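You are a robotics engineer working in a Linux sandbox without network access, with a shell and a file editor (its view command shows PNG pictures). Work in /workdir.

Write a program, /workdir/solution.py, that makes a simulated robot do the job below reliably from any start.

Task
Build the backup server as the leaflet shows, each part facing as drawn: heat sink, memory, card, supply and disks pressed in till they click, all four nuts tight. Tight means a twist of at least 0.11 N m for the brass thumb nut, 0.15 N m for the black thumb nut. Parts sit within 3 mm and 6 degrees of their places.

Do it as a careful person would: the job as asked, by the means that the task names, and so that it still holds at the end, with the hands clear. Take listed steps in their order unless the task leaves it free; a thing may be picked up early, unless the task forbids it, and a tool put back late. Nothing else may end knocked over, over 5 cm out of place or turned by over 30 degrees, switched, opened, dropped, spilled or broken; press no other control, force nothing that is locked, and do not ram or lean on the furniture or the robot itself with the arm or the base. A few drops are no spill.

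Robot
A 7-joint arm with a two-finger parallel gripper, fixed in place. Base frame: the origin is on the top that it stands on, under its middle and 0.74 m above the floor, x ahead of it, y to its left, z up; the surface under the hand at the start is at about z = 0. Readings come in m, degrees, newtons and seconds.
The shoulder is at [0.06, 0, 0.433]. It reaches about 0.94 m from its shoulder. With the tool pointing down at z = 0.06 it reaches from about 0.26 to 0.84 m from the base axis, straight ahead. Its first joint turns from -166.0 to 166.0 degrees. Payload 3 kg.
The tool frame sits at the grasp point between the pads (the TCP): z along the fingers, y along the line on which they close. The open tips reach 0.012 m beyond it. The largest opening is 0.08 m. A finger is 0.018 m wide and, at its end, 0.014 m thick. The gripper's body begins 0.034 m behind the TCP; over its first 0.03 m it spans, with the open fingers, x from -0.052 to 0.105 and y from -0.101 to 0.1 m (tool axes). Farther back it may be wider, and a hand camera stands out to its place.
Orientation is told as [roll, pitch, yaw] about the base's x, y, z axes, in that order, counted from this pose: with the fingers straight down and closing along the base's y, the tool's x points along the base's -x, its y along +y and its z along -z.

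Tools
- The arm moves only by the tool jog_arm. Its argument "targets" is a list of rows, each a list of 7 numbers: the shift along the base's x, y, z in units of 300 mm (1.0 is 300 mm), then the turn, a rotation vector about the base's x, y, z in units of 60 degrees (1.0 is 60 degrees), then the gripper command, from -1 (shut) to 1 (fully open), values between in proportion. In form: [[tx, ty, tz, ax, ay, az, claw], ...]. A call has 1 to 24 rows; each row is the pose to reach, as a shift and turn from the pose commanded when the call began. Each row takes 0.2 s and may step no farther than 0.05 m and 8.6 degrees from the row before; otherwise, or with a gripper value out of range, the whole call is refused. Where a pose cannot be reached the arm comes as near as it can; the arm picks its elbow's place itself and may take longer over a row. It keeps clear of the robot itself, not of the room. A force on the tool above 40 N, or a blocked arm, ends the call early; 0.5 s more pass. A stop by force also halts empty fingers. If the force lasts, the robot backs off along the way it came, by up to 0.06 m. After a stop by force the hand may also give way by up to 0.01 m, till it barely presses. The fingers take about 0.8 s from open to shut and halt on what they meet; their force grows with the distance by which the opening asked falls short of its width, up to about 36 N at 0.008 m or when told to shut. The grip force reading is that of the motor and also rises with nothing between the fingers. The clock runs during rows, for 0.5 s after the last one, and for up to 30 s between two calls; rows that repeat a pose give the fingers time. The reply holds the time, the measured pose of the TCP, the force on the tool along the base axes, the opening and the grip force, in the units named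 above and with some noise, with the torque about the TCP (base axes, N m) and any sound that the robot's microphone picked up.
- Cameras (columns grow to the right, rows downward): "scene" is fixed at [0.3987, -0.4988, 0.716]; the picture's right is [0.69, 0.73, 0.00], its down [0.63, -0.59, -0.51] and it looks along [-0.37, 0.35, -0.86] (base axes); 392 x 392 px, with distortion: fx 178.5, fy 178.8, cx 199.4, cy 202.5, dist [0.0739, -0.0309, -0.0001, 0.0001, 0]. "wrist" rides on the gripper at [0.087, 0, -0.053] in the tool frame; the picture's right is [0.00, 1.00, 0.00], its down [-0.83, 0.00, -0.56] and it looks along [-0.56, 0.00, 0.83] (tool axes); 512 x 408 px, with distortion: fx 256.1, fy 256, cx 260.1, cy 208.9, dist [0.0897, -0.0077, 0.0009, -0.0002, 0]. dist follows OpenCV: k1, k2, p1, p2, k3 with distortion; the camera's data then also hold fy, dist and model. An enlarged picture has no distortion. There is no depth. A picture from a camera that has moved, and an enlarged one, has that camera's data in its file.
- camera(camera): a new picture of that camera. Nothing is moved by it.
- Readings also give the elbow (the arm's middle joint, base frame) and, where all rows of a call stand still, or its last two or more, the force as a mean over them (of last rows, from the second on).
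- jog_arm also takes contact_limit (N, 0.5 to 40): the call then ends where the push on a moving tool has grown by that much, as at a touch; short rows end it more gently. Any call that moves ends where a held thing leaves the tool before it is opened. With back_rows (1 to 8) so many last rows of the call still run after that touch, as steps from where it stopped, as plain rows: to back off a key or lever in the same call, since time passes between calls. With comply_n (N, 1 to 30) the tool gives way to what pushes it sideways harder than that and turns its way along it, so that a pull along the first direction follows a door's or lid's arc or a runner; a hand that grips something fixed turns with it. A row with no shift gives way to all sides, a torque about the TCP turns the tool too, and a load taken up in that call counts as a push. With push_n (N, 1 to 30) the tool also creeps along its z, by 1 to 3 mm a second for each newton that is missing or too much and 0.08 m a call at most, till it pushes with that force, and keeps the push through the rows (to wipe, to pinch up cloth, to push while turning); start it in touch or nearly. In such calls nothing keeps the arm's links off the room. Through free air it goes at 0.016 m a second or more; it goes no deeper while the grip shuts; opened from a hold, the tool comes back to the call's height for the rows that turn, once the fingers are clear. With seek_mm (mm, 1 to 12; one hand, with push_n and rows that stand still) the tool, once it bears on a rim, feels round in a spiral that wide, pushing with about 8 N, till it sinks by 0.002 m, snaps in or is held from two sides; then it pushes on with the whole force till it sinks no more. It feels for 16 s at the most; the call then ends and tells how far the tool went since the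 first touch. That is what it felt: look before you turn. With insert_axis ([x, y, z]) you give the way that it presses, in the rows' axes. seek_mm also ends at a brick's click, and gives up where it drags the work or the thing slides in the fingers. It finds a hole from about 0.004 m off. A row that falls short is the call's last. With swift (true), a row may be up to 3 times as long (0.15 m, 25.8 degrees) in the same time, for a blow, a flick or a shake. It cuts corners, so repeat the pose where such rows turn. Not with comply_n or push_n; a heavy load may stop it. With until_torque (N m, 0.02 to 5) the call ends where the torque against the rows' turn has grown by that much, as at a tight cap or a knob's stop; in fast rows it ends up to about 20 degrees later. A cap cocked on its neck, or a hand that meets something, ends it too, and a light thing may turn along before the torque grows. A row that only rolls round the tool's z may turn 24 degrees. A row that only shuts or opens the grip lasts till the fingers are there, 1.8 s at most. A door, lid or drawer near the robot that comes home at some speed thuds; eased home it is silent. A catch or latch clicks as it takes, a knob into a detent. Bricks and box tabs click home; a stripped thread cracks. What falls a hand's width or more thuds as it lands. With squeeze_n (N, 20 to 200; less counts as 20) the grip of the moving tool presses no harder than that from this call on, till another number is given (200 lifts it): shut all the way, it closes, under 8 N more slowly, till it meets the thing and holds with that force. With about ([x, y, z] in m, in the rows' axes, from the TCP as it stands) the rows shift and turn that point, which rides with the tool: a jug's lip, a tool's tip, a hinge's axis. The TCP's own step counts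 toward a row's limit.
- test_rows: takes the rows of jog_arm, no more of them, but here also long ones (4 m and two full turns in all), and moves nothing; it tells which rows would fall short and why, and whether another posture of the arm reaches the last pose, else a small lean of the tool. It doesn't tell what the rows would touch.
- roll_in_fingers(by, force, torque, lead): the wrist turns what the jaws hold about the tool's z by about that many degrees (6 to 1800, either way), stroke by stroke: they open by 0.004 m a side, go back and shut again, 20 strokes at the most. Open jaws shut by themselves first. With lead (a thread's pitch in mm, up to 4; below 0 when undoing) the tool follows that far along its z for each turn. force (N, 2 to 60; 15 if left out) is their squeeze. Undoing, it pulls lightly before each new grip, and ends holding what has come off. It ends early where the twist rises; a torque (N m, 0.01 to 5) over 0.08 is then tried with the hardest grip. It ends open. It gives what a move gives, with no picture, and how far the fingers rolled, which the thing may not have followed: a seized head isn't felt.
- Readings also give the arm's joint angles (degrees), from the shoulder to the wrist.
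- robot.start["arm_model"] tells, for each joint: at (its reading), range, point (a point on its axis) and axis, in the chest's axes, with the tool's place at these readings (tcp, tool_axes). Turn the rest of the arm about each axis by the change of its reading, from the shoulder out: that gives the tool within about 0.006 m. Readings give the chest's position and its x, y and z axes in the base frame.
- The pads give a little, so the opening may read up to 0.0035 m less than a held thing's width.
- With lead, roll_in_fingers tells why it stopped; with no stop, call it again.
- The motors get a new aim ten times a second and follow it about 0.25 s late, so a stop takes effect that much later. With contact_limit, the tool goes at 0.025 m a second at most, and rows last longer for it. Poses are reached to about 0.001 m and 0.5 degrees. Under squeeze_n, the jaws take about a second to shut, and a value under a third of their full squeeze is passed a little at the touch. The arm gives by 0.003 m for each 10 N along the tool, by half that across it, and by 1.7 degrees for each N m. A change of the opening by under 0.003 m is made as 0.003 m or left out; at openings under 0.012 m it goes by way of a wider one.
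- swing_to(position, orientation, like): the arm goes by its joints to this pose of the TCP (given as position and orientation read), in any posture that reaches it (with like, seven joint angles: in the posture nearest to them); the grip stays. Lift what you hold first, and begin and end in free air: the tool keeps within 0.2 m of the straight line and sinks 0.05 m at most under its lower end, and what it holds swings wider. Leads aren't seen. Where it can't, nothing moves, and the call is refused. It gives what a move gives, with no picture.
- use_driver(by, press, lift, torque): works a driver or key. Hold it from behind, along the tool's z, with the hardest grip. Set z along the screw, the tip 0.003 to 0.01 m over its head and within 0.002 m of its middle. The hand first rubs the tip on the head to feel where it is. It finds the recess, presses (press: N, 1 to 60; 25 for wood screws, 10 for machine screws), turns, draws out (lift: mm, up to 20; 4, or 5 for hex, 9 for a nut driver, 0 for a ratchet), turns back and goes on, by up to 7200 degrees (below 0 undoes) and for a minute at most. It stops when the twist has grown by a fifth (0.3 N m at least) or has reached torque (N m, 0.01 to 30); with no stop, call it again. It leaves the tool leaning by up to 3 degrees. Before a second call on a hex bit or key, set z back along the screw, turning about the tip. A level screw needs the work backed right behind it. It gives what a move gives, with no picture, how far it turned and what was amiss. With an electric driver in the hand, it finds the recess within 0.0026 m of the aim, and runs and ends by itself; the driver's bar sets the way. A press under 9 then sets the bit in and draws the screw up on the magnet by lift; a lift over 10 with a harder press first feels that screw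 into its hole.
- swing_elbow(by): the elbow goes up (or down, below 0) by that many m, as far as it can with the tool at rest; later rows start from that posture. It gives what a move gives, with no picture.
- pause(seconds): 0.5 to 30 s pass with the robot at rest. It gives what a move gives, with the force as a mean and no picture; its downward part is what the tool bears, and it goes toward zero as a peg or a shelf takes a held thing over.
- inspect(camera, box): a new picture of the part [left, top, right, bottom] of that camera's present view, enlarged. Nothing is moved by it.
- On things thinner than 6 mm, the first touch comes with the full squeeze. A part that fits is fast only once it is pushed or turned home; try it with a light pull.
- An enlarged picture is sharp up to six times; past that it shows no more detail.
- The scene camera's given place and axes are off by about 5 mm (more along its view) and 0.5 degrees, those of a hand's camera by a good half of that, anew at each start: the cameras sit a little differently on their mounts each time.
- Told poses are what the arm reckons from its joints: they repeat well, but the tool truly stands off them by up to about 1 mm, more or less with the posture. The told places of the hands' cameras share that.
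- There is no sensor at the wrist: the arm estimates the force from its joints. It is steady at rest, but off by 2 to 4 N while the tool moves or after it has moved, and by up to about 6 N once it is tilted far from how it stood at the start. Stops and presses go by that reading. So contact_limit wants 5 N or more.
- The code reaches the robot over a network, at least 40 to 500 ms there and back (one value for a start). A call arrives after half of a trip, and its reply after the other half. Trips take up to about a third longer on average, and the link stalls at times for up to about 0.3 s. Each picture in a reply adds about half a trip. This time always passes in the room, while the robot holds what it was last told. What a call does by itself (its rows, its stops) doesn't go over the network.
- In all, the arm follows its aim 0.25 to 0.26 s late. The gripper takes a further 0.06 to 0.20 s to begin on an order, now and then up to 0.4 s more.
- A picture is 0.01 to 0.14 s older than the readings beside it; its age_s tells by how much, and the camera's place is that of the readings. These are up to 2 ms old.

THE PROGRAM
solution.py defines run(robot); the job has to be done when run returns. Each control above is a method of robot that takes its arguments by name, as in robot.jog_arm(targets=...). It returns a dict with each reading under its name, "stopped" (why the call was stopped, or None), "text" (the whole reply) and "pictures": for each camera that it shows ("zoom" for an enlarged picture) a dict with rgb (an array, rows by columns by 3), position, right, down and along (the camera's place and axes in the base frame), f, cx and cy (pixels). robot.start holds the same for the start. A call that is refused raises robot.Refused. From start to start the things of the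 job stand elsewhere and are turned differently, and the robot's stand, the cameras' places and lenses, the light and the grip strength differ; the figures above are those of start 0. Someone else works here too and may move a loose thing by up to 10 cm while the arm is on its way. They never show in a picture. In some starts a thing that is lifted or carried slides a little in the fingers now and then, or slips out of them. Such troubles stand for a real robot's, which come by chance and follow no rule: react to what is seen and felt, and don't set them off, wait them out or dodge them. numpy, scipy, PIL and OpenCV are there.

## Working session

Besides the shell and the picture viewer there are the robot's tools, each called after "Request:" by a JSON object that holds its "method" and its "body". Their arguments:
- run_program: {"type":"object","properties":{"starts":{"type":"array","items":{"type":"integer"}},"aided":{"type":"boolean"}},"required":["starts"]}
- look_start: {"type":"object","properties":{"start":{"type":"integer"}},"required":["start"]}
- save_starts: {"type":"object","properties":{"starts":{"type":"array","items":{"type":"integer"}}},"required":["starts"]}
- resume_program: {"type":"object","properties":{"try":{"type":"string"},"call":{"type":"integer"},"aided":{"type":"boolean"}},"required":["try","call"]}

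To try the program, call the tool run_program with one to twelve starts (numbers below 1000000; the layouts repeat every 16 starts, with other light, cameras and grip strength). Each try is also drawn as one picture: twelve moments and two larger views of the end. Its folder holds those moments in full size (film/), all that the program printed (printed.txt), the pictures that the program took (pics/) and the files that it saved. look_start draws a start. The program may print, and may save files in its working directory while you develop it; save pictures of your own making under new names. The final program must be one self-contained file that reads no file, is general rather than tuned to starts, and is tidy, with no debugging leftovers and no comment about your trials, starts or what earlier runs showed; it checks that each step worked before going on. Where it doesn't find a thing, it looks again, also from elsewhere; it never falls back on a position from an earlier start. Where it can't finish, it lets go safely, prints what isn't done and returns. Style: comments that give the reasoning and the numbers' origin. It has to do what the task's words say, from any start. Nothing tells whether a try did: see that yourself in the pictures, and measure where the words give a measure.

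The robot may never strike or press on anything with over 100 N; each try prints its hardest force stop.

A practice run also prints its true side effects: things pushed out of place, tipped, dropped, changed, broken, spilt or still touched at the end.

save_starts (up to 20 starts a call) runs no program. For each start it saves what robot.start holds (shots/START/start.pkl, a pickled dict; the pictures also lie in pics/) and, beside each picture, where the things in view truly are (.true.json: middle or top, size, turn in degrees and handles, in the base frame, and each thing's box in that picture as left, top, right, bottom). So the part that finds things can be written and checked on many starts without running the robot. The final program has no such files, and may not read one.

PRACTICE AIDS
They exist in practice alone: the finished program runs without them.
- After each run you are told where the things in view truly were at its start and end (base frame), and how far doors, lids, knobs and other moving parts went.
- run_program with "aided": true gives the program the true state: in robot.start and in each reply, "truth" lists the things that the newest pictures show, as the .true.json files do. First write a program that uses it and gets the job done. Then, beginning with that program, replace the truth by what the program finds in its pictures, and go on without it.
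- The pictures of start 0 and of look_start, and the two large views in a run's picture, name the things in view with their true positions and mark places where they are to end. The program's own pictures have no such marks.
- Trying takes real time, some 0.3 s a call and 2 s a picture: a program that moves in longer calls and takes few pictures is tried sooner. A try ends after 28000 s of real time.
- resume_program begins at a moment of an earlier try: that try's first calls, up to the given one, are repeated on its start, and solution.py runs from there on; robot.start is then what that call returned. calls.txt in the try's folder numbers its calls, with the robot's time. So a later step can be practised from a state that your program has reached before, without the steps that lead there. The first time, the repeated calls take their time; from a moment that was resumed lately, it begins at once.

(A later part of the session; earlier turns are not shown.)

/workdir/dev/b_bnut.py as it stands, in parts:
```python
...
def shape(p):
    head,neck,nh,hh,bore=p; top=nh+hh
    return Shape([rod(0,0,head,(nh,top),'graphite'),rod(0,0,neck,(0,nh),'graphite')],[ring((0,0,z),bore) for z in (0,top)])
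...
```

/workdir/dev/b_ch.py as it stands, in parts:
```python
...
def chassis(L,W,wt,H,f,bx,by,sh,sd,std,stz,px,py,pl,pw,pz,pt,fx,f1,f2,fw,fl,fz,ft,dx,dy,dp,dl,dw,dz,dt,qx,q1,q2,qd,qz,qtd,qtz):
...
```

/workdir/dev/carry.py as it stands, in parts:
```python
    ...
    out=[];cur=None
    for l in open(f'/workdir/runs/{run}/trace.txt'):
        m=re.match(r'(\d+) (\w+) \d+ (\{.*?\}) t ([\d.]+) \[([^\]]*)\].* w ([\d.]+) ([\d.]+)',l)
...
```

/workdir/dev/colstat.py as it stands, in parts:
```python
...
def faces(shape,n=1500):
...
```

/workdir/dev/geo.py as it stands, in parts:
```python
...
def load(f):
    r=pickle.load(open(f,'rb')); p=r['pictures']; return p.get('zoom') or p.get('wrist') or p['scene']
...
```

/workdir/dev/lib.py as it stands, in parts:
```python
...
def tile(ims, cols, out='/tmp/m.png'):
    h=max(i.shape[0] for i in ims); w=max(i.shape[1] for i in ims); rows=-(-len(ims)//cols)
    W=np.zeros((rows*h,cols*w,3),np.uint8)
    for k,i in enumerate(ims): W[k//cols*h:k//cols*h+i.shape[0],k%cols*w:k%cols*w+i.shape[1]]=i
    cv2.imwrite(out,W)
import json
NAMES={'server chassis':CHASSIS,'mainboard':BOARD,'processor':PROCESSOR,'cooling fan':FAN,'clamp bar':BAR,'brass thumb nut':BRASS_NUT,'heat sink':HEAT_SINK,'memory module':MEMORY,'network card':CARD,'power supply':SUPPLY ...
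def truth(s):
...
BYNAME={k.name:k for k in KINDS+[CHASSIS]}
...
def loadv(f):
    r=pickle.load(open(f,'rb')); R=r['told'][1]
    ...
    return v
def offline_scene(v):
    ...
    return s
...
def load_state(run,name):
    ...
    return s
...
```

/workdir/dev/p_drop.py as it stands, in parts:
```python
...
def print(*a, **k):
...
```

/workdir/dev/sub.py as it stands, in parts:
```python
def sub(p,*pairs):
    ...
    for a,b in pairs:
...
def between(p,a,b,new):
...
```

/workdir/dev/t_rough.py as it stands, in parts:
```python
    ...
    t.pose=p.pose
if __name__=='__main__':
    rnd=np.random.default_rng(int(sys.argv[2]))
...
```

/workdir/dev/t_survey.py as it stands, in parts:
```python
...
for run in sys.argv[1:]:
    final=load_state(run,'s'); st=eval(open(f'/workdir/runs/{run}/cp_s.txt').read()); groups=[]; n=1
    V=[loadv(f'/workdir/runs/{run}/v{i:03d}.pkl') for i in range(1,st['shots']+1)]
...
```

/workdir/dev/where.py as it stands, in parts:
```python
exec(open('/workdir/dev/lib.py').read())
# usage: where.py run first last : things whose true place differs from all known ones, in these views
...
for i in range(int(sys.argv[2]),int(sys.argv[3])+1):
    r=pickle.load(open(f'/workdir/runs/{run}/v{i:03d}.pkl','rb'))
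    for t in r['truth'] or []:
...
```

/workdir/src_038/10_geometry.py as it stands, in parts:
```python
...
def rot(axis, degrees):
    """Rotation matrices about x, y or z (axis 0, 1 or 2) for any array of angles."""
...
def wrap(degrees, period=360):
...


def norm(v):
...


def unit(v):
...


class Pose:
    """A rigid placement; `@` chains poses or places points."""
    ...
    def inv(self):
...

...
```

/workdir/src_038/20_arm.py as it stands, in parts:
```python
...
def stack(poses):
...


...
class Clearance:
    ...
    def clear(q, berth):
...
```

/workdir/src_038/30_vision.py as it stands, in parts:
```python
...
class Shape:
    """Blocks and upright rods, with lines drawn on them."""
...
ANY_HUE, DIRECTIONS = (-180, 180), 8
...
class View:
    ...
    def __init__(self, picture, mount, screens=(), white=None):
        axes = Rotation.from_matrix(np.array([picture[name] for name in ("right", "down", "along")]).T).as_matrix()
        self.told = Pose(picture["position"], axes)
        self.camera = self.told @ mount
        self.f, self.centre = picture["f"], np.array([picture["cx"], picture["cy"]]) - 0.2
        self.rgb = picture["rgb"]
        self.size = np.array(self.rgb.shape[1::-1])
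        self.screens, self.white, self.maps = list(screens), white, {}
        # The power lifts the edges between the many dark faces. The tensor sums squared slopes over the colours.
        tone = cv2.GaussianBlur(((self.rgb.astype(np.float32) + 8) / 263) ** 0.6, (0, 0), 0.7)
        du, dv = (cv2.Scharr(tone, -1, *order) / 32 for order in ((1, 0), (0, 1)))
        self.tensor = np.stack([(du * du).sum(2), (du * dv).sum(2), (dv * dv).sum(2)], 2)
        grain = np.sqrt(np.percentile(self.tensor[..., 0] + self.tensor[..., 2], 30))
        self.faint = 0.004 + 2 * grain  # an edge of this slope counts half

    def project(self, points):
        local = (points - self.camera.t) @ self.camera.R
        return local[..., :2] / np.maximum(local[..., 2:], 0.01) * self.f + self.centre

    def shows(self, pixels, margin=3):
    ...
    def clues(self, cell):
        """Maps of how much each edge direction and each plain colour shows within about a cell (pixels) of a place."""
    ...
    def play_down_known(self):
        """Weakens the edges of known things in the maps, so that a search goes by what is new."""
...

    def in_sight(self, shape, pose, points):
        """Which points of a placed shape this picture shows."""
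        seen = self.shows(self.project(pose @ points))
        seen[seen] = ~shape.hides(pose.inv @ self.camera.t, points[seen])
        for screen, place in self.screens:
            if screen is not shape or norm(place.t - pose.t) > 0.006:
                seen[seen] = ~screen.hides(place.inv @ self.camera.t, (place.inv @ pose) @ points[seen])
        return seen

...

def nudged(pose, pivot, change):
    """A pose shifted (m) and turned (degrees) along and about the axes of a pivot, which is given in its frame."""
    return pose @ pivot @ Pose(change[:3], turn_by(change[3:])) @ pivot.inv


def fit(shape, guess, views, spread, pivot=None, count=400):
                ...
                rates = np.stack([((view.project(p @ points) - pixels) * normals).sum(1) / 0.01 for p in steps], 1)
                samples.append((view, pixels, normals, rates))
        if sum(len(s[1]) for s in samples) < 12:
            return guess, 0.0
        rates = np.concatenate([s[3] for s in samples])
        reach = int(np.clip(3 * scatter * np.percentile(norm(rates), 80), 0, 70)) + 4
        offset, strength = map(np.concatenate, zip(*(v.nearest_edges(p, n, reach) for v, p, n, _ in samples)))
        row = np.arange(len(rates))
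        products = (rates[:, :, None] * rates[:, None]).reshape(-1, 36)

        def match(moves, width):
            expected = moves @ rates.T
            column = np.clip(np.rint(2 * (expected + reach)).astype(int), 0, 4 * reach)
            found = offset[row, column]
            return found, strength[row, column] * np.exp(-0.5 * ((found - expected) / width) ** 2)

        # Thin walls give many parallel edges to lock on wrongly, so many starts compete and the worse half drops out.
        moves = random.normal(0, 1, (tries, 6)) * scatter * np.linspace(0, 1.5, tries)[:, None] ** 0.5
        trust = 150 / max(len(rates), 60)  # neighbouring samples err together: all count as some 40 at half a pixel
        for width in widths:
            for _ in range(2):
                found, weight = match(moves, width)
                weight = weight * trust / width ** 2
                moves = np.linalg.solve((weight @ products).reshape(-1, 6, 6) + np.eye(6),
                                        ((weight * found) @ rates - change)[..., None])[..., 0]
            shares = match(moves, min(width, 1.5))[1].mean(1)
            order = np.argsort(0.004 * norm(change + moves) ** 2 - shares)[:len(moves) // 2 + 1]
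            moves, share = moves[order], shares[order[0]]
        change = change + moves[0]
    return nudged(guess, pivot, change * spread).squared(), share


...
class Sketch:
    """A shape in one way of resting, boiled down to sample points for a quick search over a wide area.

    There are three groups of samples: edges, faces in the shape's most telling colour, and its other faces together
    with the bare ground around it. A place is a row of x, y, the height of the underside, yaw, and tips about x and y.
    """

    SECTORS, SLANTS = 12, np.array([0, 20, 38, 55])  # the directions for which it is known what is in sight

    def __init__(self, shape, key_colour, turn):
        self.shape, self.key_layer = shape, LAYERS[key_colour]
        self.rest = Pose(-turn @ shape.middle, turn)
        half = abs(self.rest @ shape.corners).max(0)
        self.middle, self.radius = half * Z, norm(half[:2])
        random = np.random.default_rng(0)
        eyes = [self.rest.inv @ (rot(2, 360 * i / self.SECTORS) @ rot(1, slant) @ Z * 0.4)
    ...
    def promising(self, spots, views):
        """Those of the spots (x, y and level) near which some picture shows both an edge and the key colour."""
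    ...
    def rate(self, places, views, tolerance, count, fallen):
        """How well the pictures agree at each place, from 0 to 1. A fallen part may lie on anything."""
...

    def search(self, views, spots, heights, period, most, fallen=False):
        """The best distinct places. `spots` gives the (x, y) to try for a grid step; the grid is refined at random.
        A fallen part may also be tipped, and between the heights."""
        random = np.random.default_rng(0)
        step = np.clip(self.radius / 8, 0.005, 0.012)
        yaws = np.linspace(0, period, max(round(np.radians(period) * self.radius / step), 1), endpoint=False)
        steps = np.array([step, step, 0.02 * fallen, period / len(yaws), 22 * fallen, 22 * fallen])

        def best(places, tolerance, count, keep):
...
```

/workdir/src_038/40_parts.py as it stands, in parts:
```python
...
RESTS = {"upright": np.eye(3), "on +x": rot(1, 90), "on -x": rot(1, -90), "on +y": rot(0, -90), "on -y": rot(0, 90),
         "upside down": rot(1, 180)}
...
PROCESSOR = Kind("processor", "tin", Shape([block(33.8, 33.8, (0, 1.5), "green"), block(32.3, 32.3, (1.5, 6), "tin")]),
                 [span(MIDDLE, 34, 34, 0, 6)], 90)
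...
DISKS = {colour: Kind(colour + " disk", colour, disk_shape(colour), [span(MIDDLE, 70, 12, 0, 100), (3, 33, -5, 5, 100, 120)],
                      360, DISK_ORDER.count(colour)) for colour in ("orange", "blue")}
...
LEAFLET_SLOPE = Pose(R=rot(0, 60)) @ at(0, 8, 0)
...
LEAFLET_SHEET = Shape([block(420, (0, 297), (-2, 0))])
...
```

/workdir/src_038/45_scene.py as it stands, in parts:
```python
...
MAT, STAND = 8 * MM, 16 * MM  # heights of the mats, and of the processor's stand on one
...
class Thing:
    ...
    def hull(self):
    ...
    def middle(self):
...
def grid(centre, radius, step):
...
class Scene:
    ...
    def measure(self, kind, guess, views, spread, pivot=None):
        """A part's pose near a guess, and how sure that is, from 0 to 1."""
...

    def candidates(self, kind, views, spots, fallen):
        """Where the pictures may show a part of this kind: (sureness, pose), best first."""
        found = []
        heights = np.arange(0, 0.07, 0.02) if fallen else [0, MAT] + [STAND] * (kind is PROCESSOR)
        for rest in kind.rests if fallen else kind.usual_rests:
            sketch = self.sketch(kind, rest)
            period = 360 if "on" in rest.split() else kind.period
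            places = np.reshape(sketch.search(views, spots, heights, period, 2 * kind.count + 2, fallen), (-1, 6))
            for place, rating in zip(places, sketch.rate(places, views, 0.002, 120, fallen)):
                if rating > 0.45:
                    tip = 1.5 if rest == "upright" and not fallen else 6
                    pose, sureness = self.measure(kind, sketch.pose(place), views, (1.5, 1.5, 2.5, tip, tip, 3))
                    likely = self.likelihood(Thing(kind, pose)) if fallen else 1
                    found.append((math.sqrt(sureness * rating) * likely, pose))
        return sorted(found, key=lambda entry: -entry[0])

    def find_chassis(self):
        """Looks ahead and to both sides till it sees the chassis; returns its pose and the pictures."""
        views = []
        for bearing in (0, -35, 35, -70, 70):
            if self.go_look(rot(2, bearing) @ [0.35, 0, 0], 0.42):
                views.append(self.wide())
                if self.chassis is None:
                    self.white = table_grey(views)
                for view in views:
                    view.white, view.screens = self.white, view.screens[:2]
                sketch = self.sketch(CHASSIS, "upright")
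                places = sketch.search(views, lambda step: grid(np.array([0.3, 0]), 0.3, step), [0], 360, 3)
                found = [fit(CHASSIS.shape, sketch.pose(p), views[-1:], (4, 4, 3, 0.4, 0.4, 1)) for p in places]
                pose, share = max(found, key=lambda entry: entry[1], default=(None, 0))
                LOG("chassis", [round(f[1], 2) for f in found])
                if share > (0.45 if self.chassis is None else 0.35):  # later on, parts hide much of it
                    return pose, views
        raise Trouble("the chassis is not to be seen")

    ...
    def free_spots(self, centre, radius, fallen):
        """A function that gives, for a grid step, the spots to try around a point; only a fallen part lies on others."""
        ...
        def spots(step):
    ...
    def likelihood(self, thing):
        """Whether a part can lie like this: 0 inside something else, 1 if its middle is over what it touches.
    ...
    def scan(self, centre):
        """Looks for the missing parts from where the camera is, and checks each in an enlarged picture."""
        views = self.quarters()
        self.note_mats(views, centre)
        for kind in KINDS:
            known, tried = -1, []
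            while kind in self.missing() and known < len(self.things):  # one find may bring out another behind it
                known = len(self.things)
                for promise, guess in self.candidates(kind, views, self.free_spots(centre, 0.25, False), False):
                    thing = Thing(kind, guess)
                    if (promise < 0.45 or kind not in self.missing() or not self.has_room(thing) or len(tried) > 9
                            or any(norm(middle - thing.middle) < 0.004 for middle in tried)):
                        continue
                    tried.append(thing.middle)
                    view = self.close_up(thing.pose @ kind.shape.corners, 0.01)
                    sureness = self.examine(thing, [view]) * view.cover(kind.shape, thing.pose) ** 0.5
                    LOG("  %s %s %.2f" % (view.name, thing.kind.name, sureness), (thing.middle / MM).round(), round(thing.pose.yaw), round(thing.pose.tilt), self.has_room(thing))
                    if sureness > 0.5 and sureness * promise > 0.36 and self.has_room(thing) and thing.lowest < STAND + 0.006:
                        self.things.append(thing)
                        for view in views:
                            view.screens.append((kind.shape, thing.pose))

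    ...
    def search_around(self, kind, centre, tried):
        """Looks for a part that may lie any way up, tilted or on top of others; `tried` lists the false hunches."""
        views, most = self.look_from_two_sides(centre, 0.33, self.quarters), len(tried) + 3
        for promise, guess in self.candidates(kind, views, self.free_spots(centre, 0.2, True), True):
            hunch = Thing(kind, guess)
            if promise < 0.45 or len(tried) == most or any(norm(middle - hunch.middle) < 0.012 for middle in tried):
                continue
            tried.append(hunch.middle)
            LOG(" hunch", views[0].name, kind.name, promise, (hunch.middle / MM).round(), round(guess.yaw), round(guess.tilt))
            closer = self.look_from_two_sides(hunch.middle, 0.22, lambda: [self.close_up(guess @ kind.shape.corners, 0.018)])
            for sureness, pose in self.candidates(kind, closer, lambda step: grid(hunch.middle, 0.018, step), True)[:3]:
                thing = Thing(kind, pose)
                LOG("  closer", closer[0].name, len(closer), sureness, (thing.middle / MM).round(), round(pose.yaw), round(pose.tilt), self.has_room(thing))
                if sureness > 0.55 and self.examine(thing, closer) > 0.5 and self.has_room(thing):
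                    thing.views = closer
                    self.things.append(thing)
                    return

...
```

View /tmp/m.png

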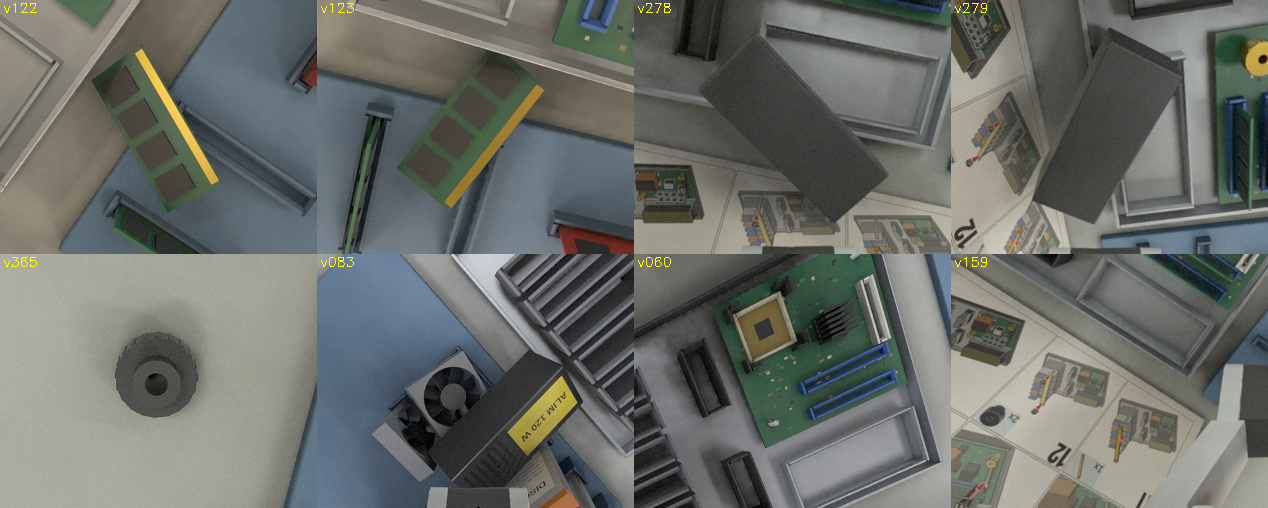

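```bash
cd /workdir && export OPENBLAS_NUM_THREADS=1; cat dev/sub.py; sed -n 1,58p src/10_geometry.py | grep -vE '^\s*$' | cut -c1-130; cat > dev/cases.py <<'E'
exec(open('/workdir/dev/lib.py').read())
import re
def groups(run):
    """runs of four quarter views after the survey"""
    first=eval(open(f'/workdir/runs/{run}/cp_s.txt').read())['shots']; out=[]; cur=[]
    for l in open(f'/workdir/runs/{run}/trace.txt'):
        m=re.match(r'\d+ v(\d+)$',l.strip())
        if m: cur.append(int(m[1]))
        else:
            if len(cur)==4 and cur[0]>first: out.append(cur[0])
            cur=[]
    return out
def unknown(run,first):
    out={}
    for i in range(first,first+4):
        r=pickle.load(open(f'/workdir/runs/{run}/v{i:03d}.pkl','rb'))
        for t in r['truth'] or []:
            if t['name'] in NAMES and t['name']!='server chassis' and not any(norm(Pose(p,R)@BYNAME[n].shape.middle-t['centre'])<0.011 for n,p,R in r['things']):
                out[t['name'],tuple(t['centre'])]=t['tilt']
    return out
if __name__=='__main__':
    cases=[]
    for run in sorted(glob.glob('/workdir/runs/%s*'%sys.argv[1])):
        run=run.split('/')[-1]; g=groups(run); seen={}
        for a in g:
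            if a+4 not in g: continue
            ua,ub=unknown(run,a),unknown(run,a+4); v=loadv(f'/workdir/runs/{run}/v{a:03d}.pkl'); c=v.camera.t
            for k in ua:
                if k in ub and norm(np.array(k[1][:2])-c[:2])<0.24 and seen.get(k,0)<1 and not any(o[0]==k[0] and norm(np.array(o[1])-k[1])<0.008 for o in seen):
                    seen[k]=1; cases.append((run,a,k[0],k[1],ua[k]))
    open('/workdir/dev/cases_%s.txt'%sys.argv[1],'w').write(repr(cases)); print(len(cases), [(c[0][9:],c[1],c[2][:9],c[4]) for c in cases])
E
python3 dev/cases.py 038
```

```text
def sub(p,*pairs):
    p='/workdir/'+p; s=open(p).read()
    for a,b in pairs:
        assert s.count(a)==1,(p,a,s.count(a))
        s=s.replace(a,b)
    open(p,'w').write(s)
def between(p,a,b,new):
    p='/workdir/'+p; s=open(p).read(); assert s.count(a)==1,(a,s.count(a))
    i=s.index(a); j=s.index(b,i) if b else len(s)
    open(p,'w').write(s[:i]+new+s[j:])
import contextlib
import itertools
import math
import re
import cv2
import numpy as np
from scipy.optimize import least_squares
from scipy.spatial.transform import Rotation
# Lengths are in metres and angles in degrees; part drawings are in millimetres.
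MM = 0.001
X, Y, Z = np.eye(3)
SIDES = (1, -1)
class Trouble(Exception):
    """A step did not work out; the caller may try again."""
class Hindered(Trouble):
    """The arm could not work in the pose that was chosen; another pose may do."""
class Lost(Trouble):
    """A part is nowhere to be seen, so another try is of no use."""
def rot(axis, degrees):
    """Rotation matrices about x, y or z (axis 0, 1 or 2) for any array of angles."""
    angle = np.radians(np.asarray(degrees, float))
    i, j = (axis + 1) % 3, (axis + 2) % 3
    R = np.zeros(angle.shape + (3, 3))
    R[..., axis, axis] = 1
    R[..., i, i] = R[..., j, j] = np.cos(angle)
    R[..., j, i] = np.sin(angle)
    R[..., i, j] = -np.sin(angle)
    return R
def turn_by(rotation_vector):
    return Rotation.from_rotvec(rotation_vector, degrees=True).as_matrix()
def turn_between(first, second):
    """The rotation vector, in the outer frame, that takes one orientation to another."""
    return Rotation.from_matrix(second @ first.T).as_rotvec(degrees=True)
def wrap(degrees, period=360):
    return (degrees + period / 2) % period - period / 2
def norm(v):
    return np.linalg.norm(v, axis=-1)
def unit(v):
50 [('10', 53, 'mainboard', 0), ('10', 102, 'hard disk', 0), ('10', 140, 'clamp bar', 0), ('11', 45, 'mainboard', 0), ('11', 60, 'power sup', 0), ('11', 121, 'hard disk', 0), ('11', 136, 'cooling f', 90), ('11', 136, 'hard disk', 86), ('11', 140, 'cooling f', 90), ('11', 170, 'hard disk', 91), ('11', 170, 'hard disk', 56), ('12', 52, 'clamp bar', 0), ('12', 117, 'hard disk', 90), ('12', 156, 'brass thu', 0), ('12', 156, 'hard disk', 90), ('12', 337, 'clamp bar', 0), ('14', 69, 'brass thu', 90), ('14', 89, 'processor', 0), ('14', 104, 'heat sink', 0), ('14', 157, 'network c', 78), ('14', 270, 'power sup', 180), ('14',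 281, 'cooling f', 0), ('15', 59, 'brass thu', 90), ('15', 77, 'processor', 0), ('15', 90, 'processor', 0), ('15', 114, 'memory mo', 112), ('15', 138, 'memory mo', 90), ('15', 138, 'network c', 26), ('3', 44, 'mainboard', 0), ('3', 59, 'cooling f', 68), ('3', 59, 'power sup', 33), ('3', 182, 'cooling f', 109), ('3', 182, 'cooling f', 57), ('3', 182, 'hard disk', 22), ('3', 217, 'hard disk', 0), ('3', 217, 'hard disk', 20), ('3', 258, 'hard disk', 31), ('5', 54, 'power sup', 0), ('5', 69, 'clamp bar', 0), ('5', 90, 'hard disk', 90), ('5', 251, 'hard disk', 0), ('5', 291, 'cooling f', 28), ('5', 307, 'hard disk', 90), ('6', 93, 'mainboard', 0), ('6', 116, 'hard disk', 0), ('6', 131, 'hard disk', 0), ('6', 146, 'cooling f', 93), ('6', 422, 'hard disk', 90), ('6', 440, 'cooling f', 94), ('6', 469, 'clamp bar', 0)]
```

```bash
cd /workdir && export OPENBLAS_NUM_THREADS=1; cat > /tmp/e.py <<'E'
exec(open('/workdir/dev/sub.py').read())
f='src/30_vision.py'
sub(f,
('''        tone = cv2.GaussianBlur(((self.rgb.astype(np.float32) + 8) / 263) ** 0.6, (0, 0), 0.7)
        du, dv = (cv2.Scharr(tone, -1, *order) / 32 for order in ((1, 0), (0, 1)))
''','''        du, dv = (cv2.Scharr(self.tone(), -1, *order) / 32 for order in ((1, 0), (0, 1)))
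'''),
('''        # The power lifts the edges between the many dark faces. The tensor sums squared slopes over the colours.
''','''        # The tensor sums squared slopes over the colours.
'''),
('''    def project(self, points):
''','''    def tone(self):
        """The smoothed picture, to a power that lifts the edges between the many dark faces."""
        return cv2.GaussianBlur(((self.rgb.astype(np.float32) + 8) / 263) ** 0.6, (0, 0), 0.7)

    def project(self, points):
'''),
('''    def in_sight(self, shape, pose, points):
''','''    def segments(self):
        """The straight edges that have not been played down, each as the rays to its two ends."""
        tone, found = self.tone(), [np.zeros((0, 1, 4))]
        for plane in (1.3 * tone.mean(2), 0.5 + tone[..., 0] - tone[..., 1:].mean(2)):  # by brightness and by colour
            found.append(cv2.createLineSegmentDetector().detect(np.clip(255 * plane, 0, 255).astype(np.uint8))[0])
        ends = np.concatenate([lines for lines in found if lines is not None]).reshape(-1, 2, 2)
        way = ends[:, 1] - ends[:, 0]
        layer = np.rint(np.arctan2(way[:, 1], way[:, 0]) / np.pi * DIRECTIONS).astype(int) % DIRECTIONS
        probes = np.clip(np.rint(np.linspace(ends[:, 0], ends[:, 1], 9)).astype(int), 0, self.size - 1)
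        ends = ends[(self.clues(1)[0][probes[..., 1], probes[..., 0], layer].mean(0) > 90) & (norm(way) > 14)]
        return np.pad((ends - self.centre) / self.f, ((0, 0), (0, 0), (0, 1)), constant_values=1) @ self.camera.R.T

    def in_sight(self, shape, pose, points):
'''),
('''def nudged(pose, pivot, change):
''','''def edges_in_space(views):
    """The ends of straight edges, wherever pictures from two places may show the same one. The longest come first."""
    found, lengths = [np.zeros((0, 2, 3))], [np.zeros(0)]
    for (eye, rays), (other_eye, other_rays) in itertools.combinations([(v.camera.t, v.segments()) for v in views], 2):
        if norm(other_eye - eye) > 0.03:
            # Each segment spans a plane with its camera. Two planes meet in a line, on which the rays mark the ends.
            planes, others = unit(np.cross(rays[:, 0], rays[:, 1]))[:, None], unit(np.cross(other_rays[:, 0], other_rays[:, 1]))[None]
            ends = np.concatenate([start + r * ((n @ (stop - start))[..., None] / (r * n[:, :, None]).sum(3))[..., None]
                                   for start, stop, r, n in ((eye, other_eye, rays[:, None], others),
                                                             (other_eye, eye, other_rays[None], planes))], 2)
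            marks = ((ends - ends[:, :, :1]) * unit(ends[:, :, 1:2] - ends[:, :, :1])).sum(3)
            shared = marks[..., 1::2].min(2) - marks[..., ::2].max(2)
            good = ((shared > np.maximum(0.4 * np.ptp(marks, axis=2), 0.01)) & (norm(np.cross(planes, others)) > 0.07)
                    & (abs(ends[..., 2] - 0.07) < 0.075).all(2))
            found.append(np.take_along_axis(ends[good], np.argsort(marks[good])[:, [0, 3], None], 1))
            lengths.append(shared[good])
    return np.concatenate(found)[np.argsort(-np.concatenate(lengths))]


def boxes_on(edges, half):
    """Middles and axes for all ways in which a box can have an edge on one of these, with a corner at either end."""
    edges = np.concatenate([edges, edges[:, ::-1]])
    way = edges[:, 1] - edges[:, 0]
    level = unit(np.cross(Z, way) + 1e-9)
    frames = np.stack([unit(way), level, np.cross(unit(way), level)], 2)[:, None] @ rot(0, np.arange(0, 360, 8))
    middles, turns = [], []
    for corner, axis in itertools.product(Shape.CORNERS, range(3)):
        own = -corner[axis] * np.eye(3)[[axis, axis - 2, axis - 1]] * [[1], [1], [-corner[axis]]]
        fitting = (0.3 * 2 * half[axis] < norm(way)) & (norm(way) < 2 * half[axis] + 0.006)
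        turns.append((frames[fitting] @ own).reshape(-1, 3, 3))
        middles.append(np.repeat(edges[fitting, 0], frames.shape[1], 0) - turns[-1] @ (corner * half))
    return np.concatenate(middles), np.concatenate(turns)


def nudged(pose, pivot, change):
'''),
('''        products = (rates[:, :, None] * rates[:, None]).reshape(-1, 36)
''','''        products = (rates[:, :, None] * rates[:, None]).reshape(-1, 36)
        # The few short edges across a long part tell as much about its place as the many along it.
        balance = np.concatenate([(n @ np.linalg.inv(n.T @ n / len(n) + 0.1 * np.eye(2)) * n).sum(1) for _, _, n, _ in samples])
'''),
("min(width, 1.5))[1].mean(1)","min(width, 1.5))[1] @ balance / balance.sum()"),
)
between(f,'    def search(self, views, spots, heights, period, most, fallen=False):',None,'''    def best(self, places, views, tolerance, count, fallen, keep=None):
        return places[np.argsort(-self.rate(places, views, tolerance, count, fallen))[:keep]]

    def from_grid(self, views, spots, heights, period, fallen=False):
        """Promising places on a coarse grid, and its steps. `spots` gives the (x, y) to try for a grid step.
        A fallen part may also be tipped, and between the heights."""
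        random = np.random.default_rng(0)
        step = np.clip(self.radius / 8, 0.005, 0.012)
        yaws = np.linspace(0, period, max(round(np.radians(period) * self.radius / step), 1), endpoint=False)
        ground, places = spots(step), []
        for level in np.unique(np.round(np.array(heights) / 0.02) * 0.02 + 0.004):
            near = self.promising(np.c_[ground, np.full(len(ground), level)], views)
            layer = np.c_[np.repeat(near, len(yaws), 0), np.tile(yaws, len(near)), np.zeros((len(near) * len(yaws), 2))]
            for tip in (0, 20) if fallen else (0,):
                layer[:, 4:] = random.normal(0, tip, (len(layer), 2))
                places.append(self.best(layer, views, 1.6 * step, 12, fallen, len(layer) // 8 + 3000))
        places = self.best(np.concatenate(places), views, 1.6 * step, 40, fallen, 3000 if fallen else 1500)
        if not fallen:
            places = np.concatenate([places[abs(places[:, 2] - z) < 0.0125] * [1, 1, 0, 1, 1, 1] + np.pad(z * Z, (0, 3))
                                     for z in heights])
        return places, np.array([step, step, 0.02 * fallen, period / len(yaws), 22 * fallen, 22 * fallen])

    def from_poses(self, views, middles, turns):
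        """The most promising of these poses of the shape's middle as places, and about how far they may be off."""
        angles = Rotation.from_matrix(turns @ self.rest.R.T).as_euler("XYZ", degrees=True) if len(turns) else middles
        places = self.best(np.c_[middles - self.middle, angles[:, [2, 0, 1]]], views, 0.005, 14, True, 5000)
        return self.best(places, views, 0.004, 50, True, 400), np.array([0.005, 0.005, 0.005, 7, 7, 7])

    def refine(self, views, places, steps, period, most, fallen=False):
        """The best distinct places that come of varying these at random by ever smaller steps."""
        random = np.random.default_rng(0)
        while steps[0] > 0.0016 and len(places):
            steps = steps * 0.7
            children = places + random.normal(0, 0.4, (11, *places.shape)) * steps
            places = self.best(np.r_[places, children.reshape(-1, 6)], views, 1.5 * steps[0],
                               50 if steps[0] > 0.0025 else 120, fallen)
            # Only a few of each neighbourhood go on, so that one good find does not crowd out the others.
            cells = np.floor(places[:, :4] / [0.012, 0.012, 1, 30]).astype(int) @ [1, 1000, 0, 1000000]
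            order = np.argsort(cells, kind="stable")
            rank = np.arange(len(order)) - np.searchsorted(cells[order], cells[order])
            places = places[np.sort(order[rank < (24 if fallen else 8)])[:500]]
        found = []
        while len(places) and len(found) < most:
            found.append(places[0])
            turned = abs(wrap(places[:, 3] - places[0, 3], period or 1)) > 25
            places = places[(norm(places[:, :2] - places[0, :2]) > max(0.006, self.radius / 3)) | turned]
        return np.reshape(found, (-1, 6))


''')
sub(f,('np.array([0, 20, 38, 55])','np.array([0, 20, 38, 55, 72])'))
f='src/45_scene.py'
between(f,'    def candidates(self, kind, views, spots, fallen):','    def find_chassis','''    def candidates(self, kind, views, centre, radius, fallen):
        """Where round a point the pictures may show a part of this kind: (sureness, pose), best first."""
        found, by_edges = [], fallen and kind.period
        heights = np.arange(0, 0.07, 0.02) if fallen else [0, MAT] + [STAND] * (kind is PROCESSOR)
        if by_edges:  # a box that may lie any way is tried on the straight edges that the pictures show
            edges = edges_in_space(views)
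            edges = edges[norm((edges.mean(1) - centre)[:, :2]) < radius + kind.shape.radius][:500]
            middles, turns = boxes_on(edges, kind.hull.halves[0])
            lowest = middles[:, 2] - abs(turns[:, 2]) @ kind.hull.halves[0]
            middles += turns @ (kind.shape.middle - kind.hull.centres[0])
            possible = (lowest > -0.008) & (lowest < 0.12) & (norm((middles - centre)[:, :2]) < radius)
            nearest = np.argmax(turns[:, 2] @ np.array([turn[2] for turn in RESTS.values()]).T, 1)
            LOG("   edges", len(edges), int(possible.sum()))
        for rest in kind.rests if fallen else kind.usual_rests:
            sketch = self.sketch(kind, rest)
            period = 360 if "on" in rest.split() else kind.period
            if by_edges:
                chosen = possible & (nearest == list(RESTS).index(rest))
                seeds = sketch.from_poses(views, middles[chosen], turns[chosen])
            else:
                seeds = sketch.from_grid(views, self.free_spots(centre, radius, fallen), heights, period, fallen)
            places = sketch.refine(views, *seeds, period, 2 * kind.count + 2, fallen)
            for place, rating in zip(places, sketch.rate(places, views, 0.002, 120, fallen)):
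                if rating > 0.45:
                    tip = 1.5 if rest == "upright" and not fallen else 6
                    pose, sureness = self.measure(kind, sketch.pose(place), views, (1.5, 1.5, 2.5, tip, tip, 3))
                    likely = self.likelihood(Thing(kind, pose)) if fallen else 1
                    found.append((math.sqrt(sureness * rating) * likely, pose))
        return sorted(found, key=lambda entry: -entry[0])

''')
sub(f,('''                places = sketch.search(views, lambda step: grid(np.array([0.3, 0]), 0.3, step), [0], 360, 3)
''','''                seeds = sketch.from_grid(views, lambda step: grid(np.array([0.3, 0]), 0.3, step), [0], 360)
                places = sketch.refine(views, *seeds, 360, 3)
'''),
('self.candidates(kind, views, self.free_spots(centre, 0.25, False), False)','self.candidates(kind, views, centre, 0.25, False)'),
('self.candidates(kind, views, self.free_spots(centre, 0.2, True), True)','self.candidates(kind, views, centre, 0.2, True)'),
('self.candidates(kind, closer, lambda step: grid(hunch.middle, 0.018, step), True)','self.candidates(kind, closer, hunch.middle, 0.018, True)'))
E
python3 /tmp/e.py; cat > dev/t_cases.py <<'E'
exec(open('/workdir/dev/lib.py').read())
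# usage: t_cases.py batch part parts [filter] : the fallen search on the cases that cases.py listed
cases=eval(open('/workdir/dev/cases_%s.txt'%sys.argv[1]).read()); info=[]
LOG=lambda *a: info.append(a[1:])
for i,(run,first,name,centre,tilt) in enumerate(cases):
    if i%int(sys.argv[3])!=int(sys.argv[2]) or sys.argv[4:] and not eval(sys.argv[4]): continue
    views=[loadv(f'/workdir/runs/{run}/v{first+k:03d}.pkl') for k in range(8)]
    s=offline_scene(views[0]); s.leaflet=load_state(run,'s').leaflet
    seen=[t for v in views for t in v.truth]
    gone=[t for t in s.things[1:] if not any(norm(t.middle-x['centre'])<0.011 for x in seen) and any(v.shows(v.project(t.middle)) for v in views) and t.middle[2]<0.1 and (s.chassis.pose.inv@t.middle)[0]>160]
    s.things=[t for t in s.things if t not in gone]
    for v in views: v.screens=[x for x in v.screens if not any(norm(x[1].t-g.pose.t)<1e-6 and x[0] is g.kind.shape for g in gone)]+[(LEAFLET_SHEET,s.leaflet.pose@LEAFLET_SLOPE)]; v.play_down_known()
    c=views[0].camera; mid=c.t-c.R[:,2]*c.t[2]/c.R[2,2]; t0=time.time(); found=[]; info.clear()
    for kind in DISKS.values() if name=='hard disk' else [NAMES[name]]: found+=[(p,Thing(kind,q)) for p,q in s.candidates(kind,views,mid,0.22,True)]
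    others=[x['centre'] for x in seen if x['name']==name]
    true=max([p for p,t in found if norm(t.middle-centre)<0.006],default=0); false=max([p for p,t in found if min(norm(t.middle-np.array(others)))>0.03],default=0)
    print(i,run[9:],first,name[:12],tilt,'d%d'%(1000*norm((mid-centre)[:2])),'true %.2f false %.2f'%(true,false),'%ds'%(time.time()-t0),info[:1],flush=True)
E
(python3 dev/t_cases.py 038 0 2 > /tmp/c0 2>&1 &  python3 dev/t_cases.py 038 1 2 > /tmp/c1 2>&1; wait); sort -n /tmp/c0 /tmp/c1
```

```text
0 10 53 mainboard 0 d3 true 0.83 false 0.40 11s [(323, 143792)]
1 10 102 hard disk 0 d3 true 0.73 false 0.44 13s [(116, 75578)]
2 10 140 clamp bar 0 d4 true 0.85 false 0.35 5s [(80, 31488)]
3 11 45 mainboard 0 d31 true 0.69 false 0.37 9s [(203, 57988)]
4 11 60 power supply 0 d4 true 0.82 false 0.65 8s [(160, 147814)]
5 11 121 hard disk 0 d4 true 0.68 false 0.39 10s [(42, 31012)]
6 11 136 cooling fan 90 d140 true 0.00 false 0.57 5s [(168, 136375)]
7 11 136 hard disk 86 d103 true 0.00 false 0.34 14s [(180, 136098)]
8 11 140 cooling fan 90 d198 true 0.87 false 0.46 5s [(160, 139010)]
9 11 170 hard disk 91 d111 true 0.00 false 0.37 15s [(206, 161072)]
10 11 170 hard disk 56 d98 true 0.58 false 0.37 15s [(206, 161072)]
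11 12 52 clamp bar 0 d84 true 0.00 false 0.00 2s [(71, 16014)]
12 12 117 hard disk 90 d16 true 0.76 false 0.47 10s [(129, 72264)]
13 12 156 brass thumb  0 d275 true 0.00 false 0.00 2s []
14 12 156 hard disk 90 d112 true 0.00 false 0.00 7s [(179, 114513)]
15 12 337 clamp bar 0 d101 true 0.92 false 0.54 4s [(56, 18333)]
16 14 69 brass thumb  90 d2 true 0.62 false 0.39 3s []
17 14 89 processor 0 d5 true 0.68 false 0.00 5s [(30, 20524)]
18 14 104 heat sink 0 d54 true 0.74 false 0.00 5s [(96, 96272)]
19 14 157 network card 78 d121 true 0.00 false 0.00 2s [(45, 41643)]
20 14 270 power supply 180 d29 true 0.67 false 0.32 4s [(49, 32481)]
21 14 281 cooling fan 0 d3 true 0.78 false 0.34 7s [(44, 31383)]
22 15 59 brass thumb  90 d51 true 0.64 false 0.00 2s []
23 15 77 processor 0 d57 true 0.81 false 0.55 4s [(103, 103868)]
24 15 90 processor 0 d98 true 0.81 false 0.00 3s [(84, 41258)]
25 15 114 memory modul 112 d26 true 0.72 false 0.43 6s [(84, 58950)]
26 15 138 memory modul 90 d73 true 0.72 false 0.41 5s [(153, 131196)]
27 15 138 network card 26 d6 true 0.82 false 0.00 6s [(153, 151152)]
28 3 44 mainboard 0 d3 true 0.79 false 0.36 10s [(298, 127542)]
29 3 59 cooling fan 68 d130 true 0.00 false 0.46 5s [(144, 137882)]
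30 3 59 power supply 33 d96 true 0.00 false 0.46 6s [(144, 122321)]
31 3 182 cooling fan 109 d144 true 0.00 false 0.00 6s [(277, 299544)]
32 3 182 cooling fan 57 d149 true 0.00 false 0.00 6s [(277, 299544)]
33 3 182 hard disk 22 d15 true 0.00 false 0.38 17s [(278, 224962)]
34 3 217 hard disk 0 d15 true 0.77 false 0.45 15s [(284, 224317)]
35 3 217 hard disk 20 d49 true 0.00 false 0.45 15s [(284, 224317)]
36 3 258 hard disk 31 d35 true 0.00 false 0.00 9s [(211, 162492)]
37 5 54 power supply 0 d2 true 0.82 false 0.65 7s [(140, 135222)]
38 5 69 clamp bar 0 d70 true 0.00 false 0.39 4s [(65, 24512)]
39 5 90 hard disk 90 d106 true 0.00 false 0.34 8s [(84, 44532)]
40 5 251 hard disk 0 d3 true 0.70 false 0.37 10s [(120, 66599)]
41 5 291 cooling fan 28 d80 true 0.00 false 0.60 4s [(76, 69042)]
42 5 307 hard disk 90 d19 true 0.73 false 0.00 5s [(59, 29823)]
43 6 93 mainboard 0 d2 true 0.75 false 0.34 10s [(370, 166933)]
44 6 116 hard disk 0 d3 true 0.74 false 0.40 9s [(46, 27566)]
45 6 131 hard disk 0 d4 true 0.70 false 0.43 11s [(54, 42030)]
46 6 146 cooling fan 93 d192 true 0.00 false 0.51 5s [(83, 42736)]
47 6 422 hard disk 90 d67 true 0.67 false 0.00 4s [(68, 39980)]
48 6 440 cooling fan 94 d185 true 0.41 false 0.00 4s [(61, 40377)]
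49 6 469 clamp bar 0 d2 true 0.00 false 0.00 4s [(68, 18866)]
```

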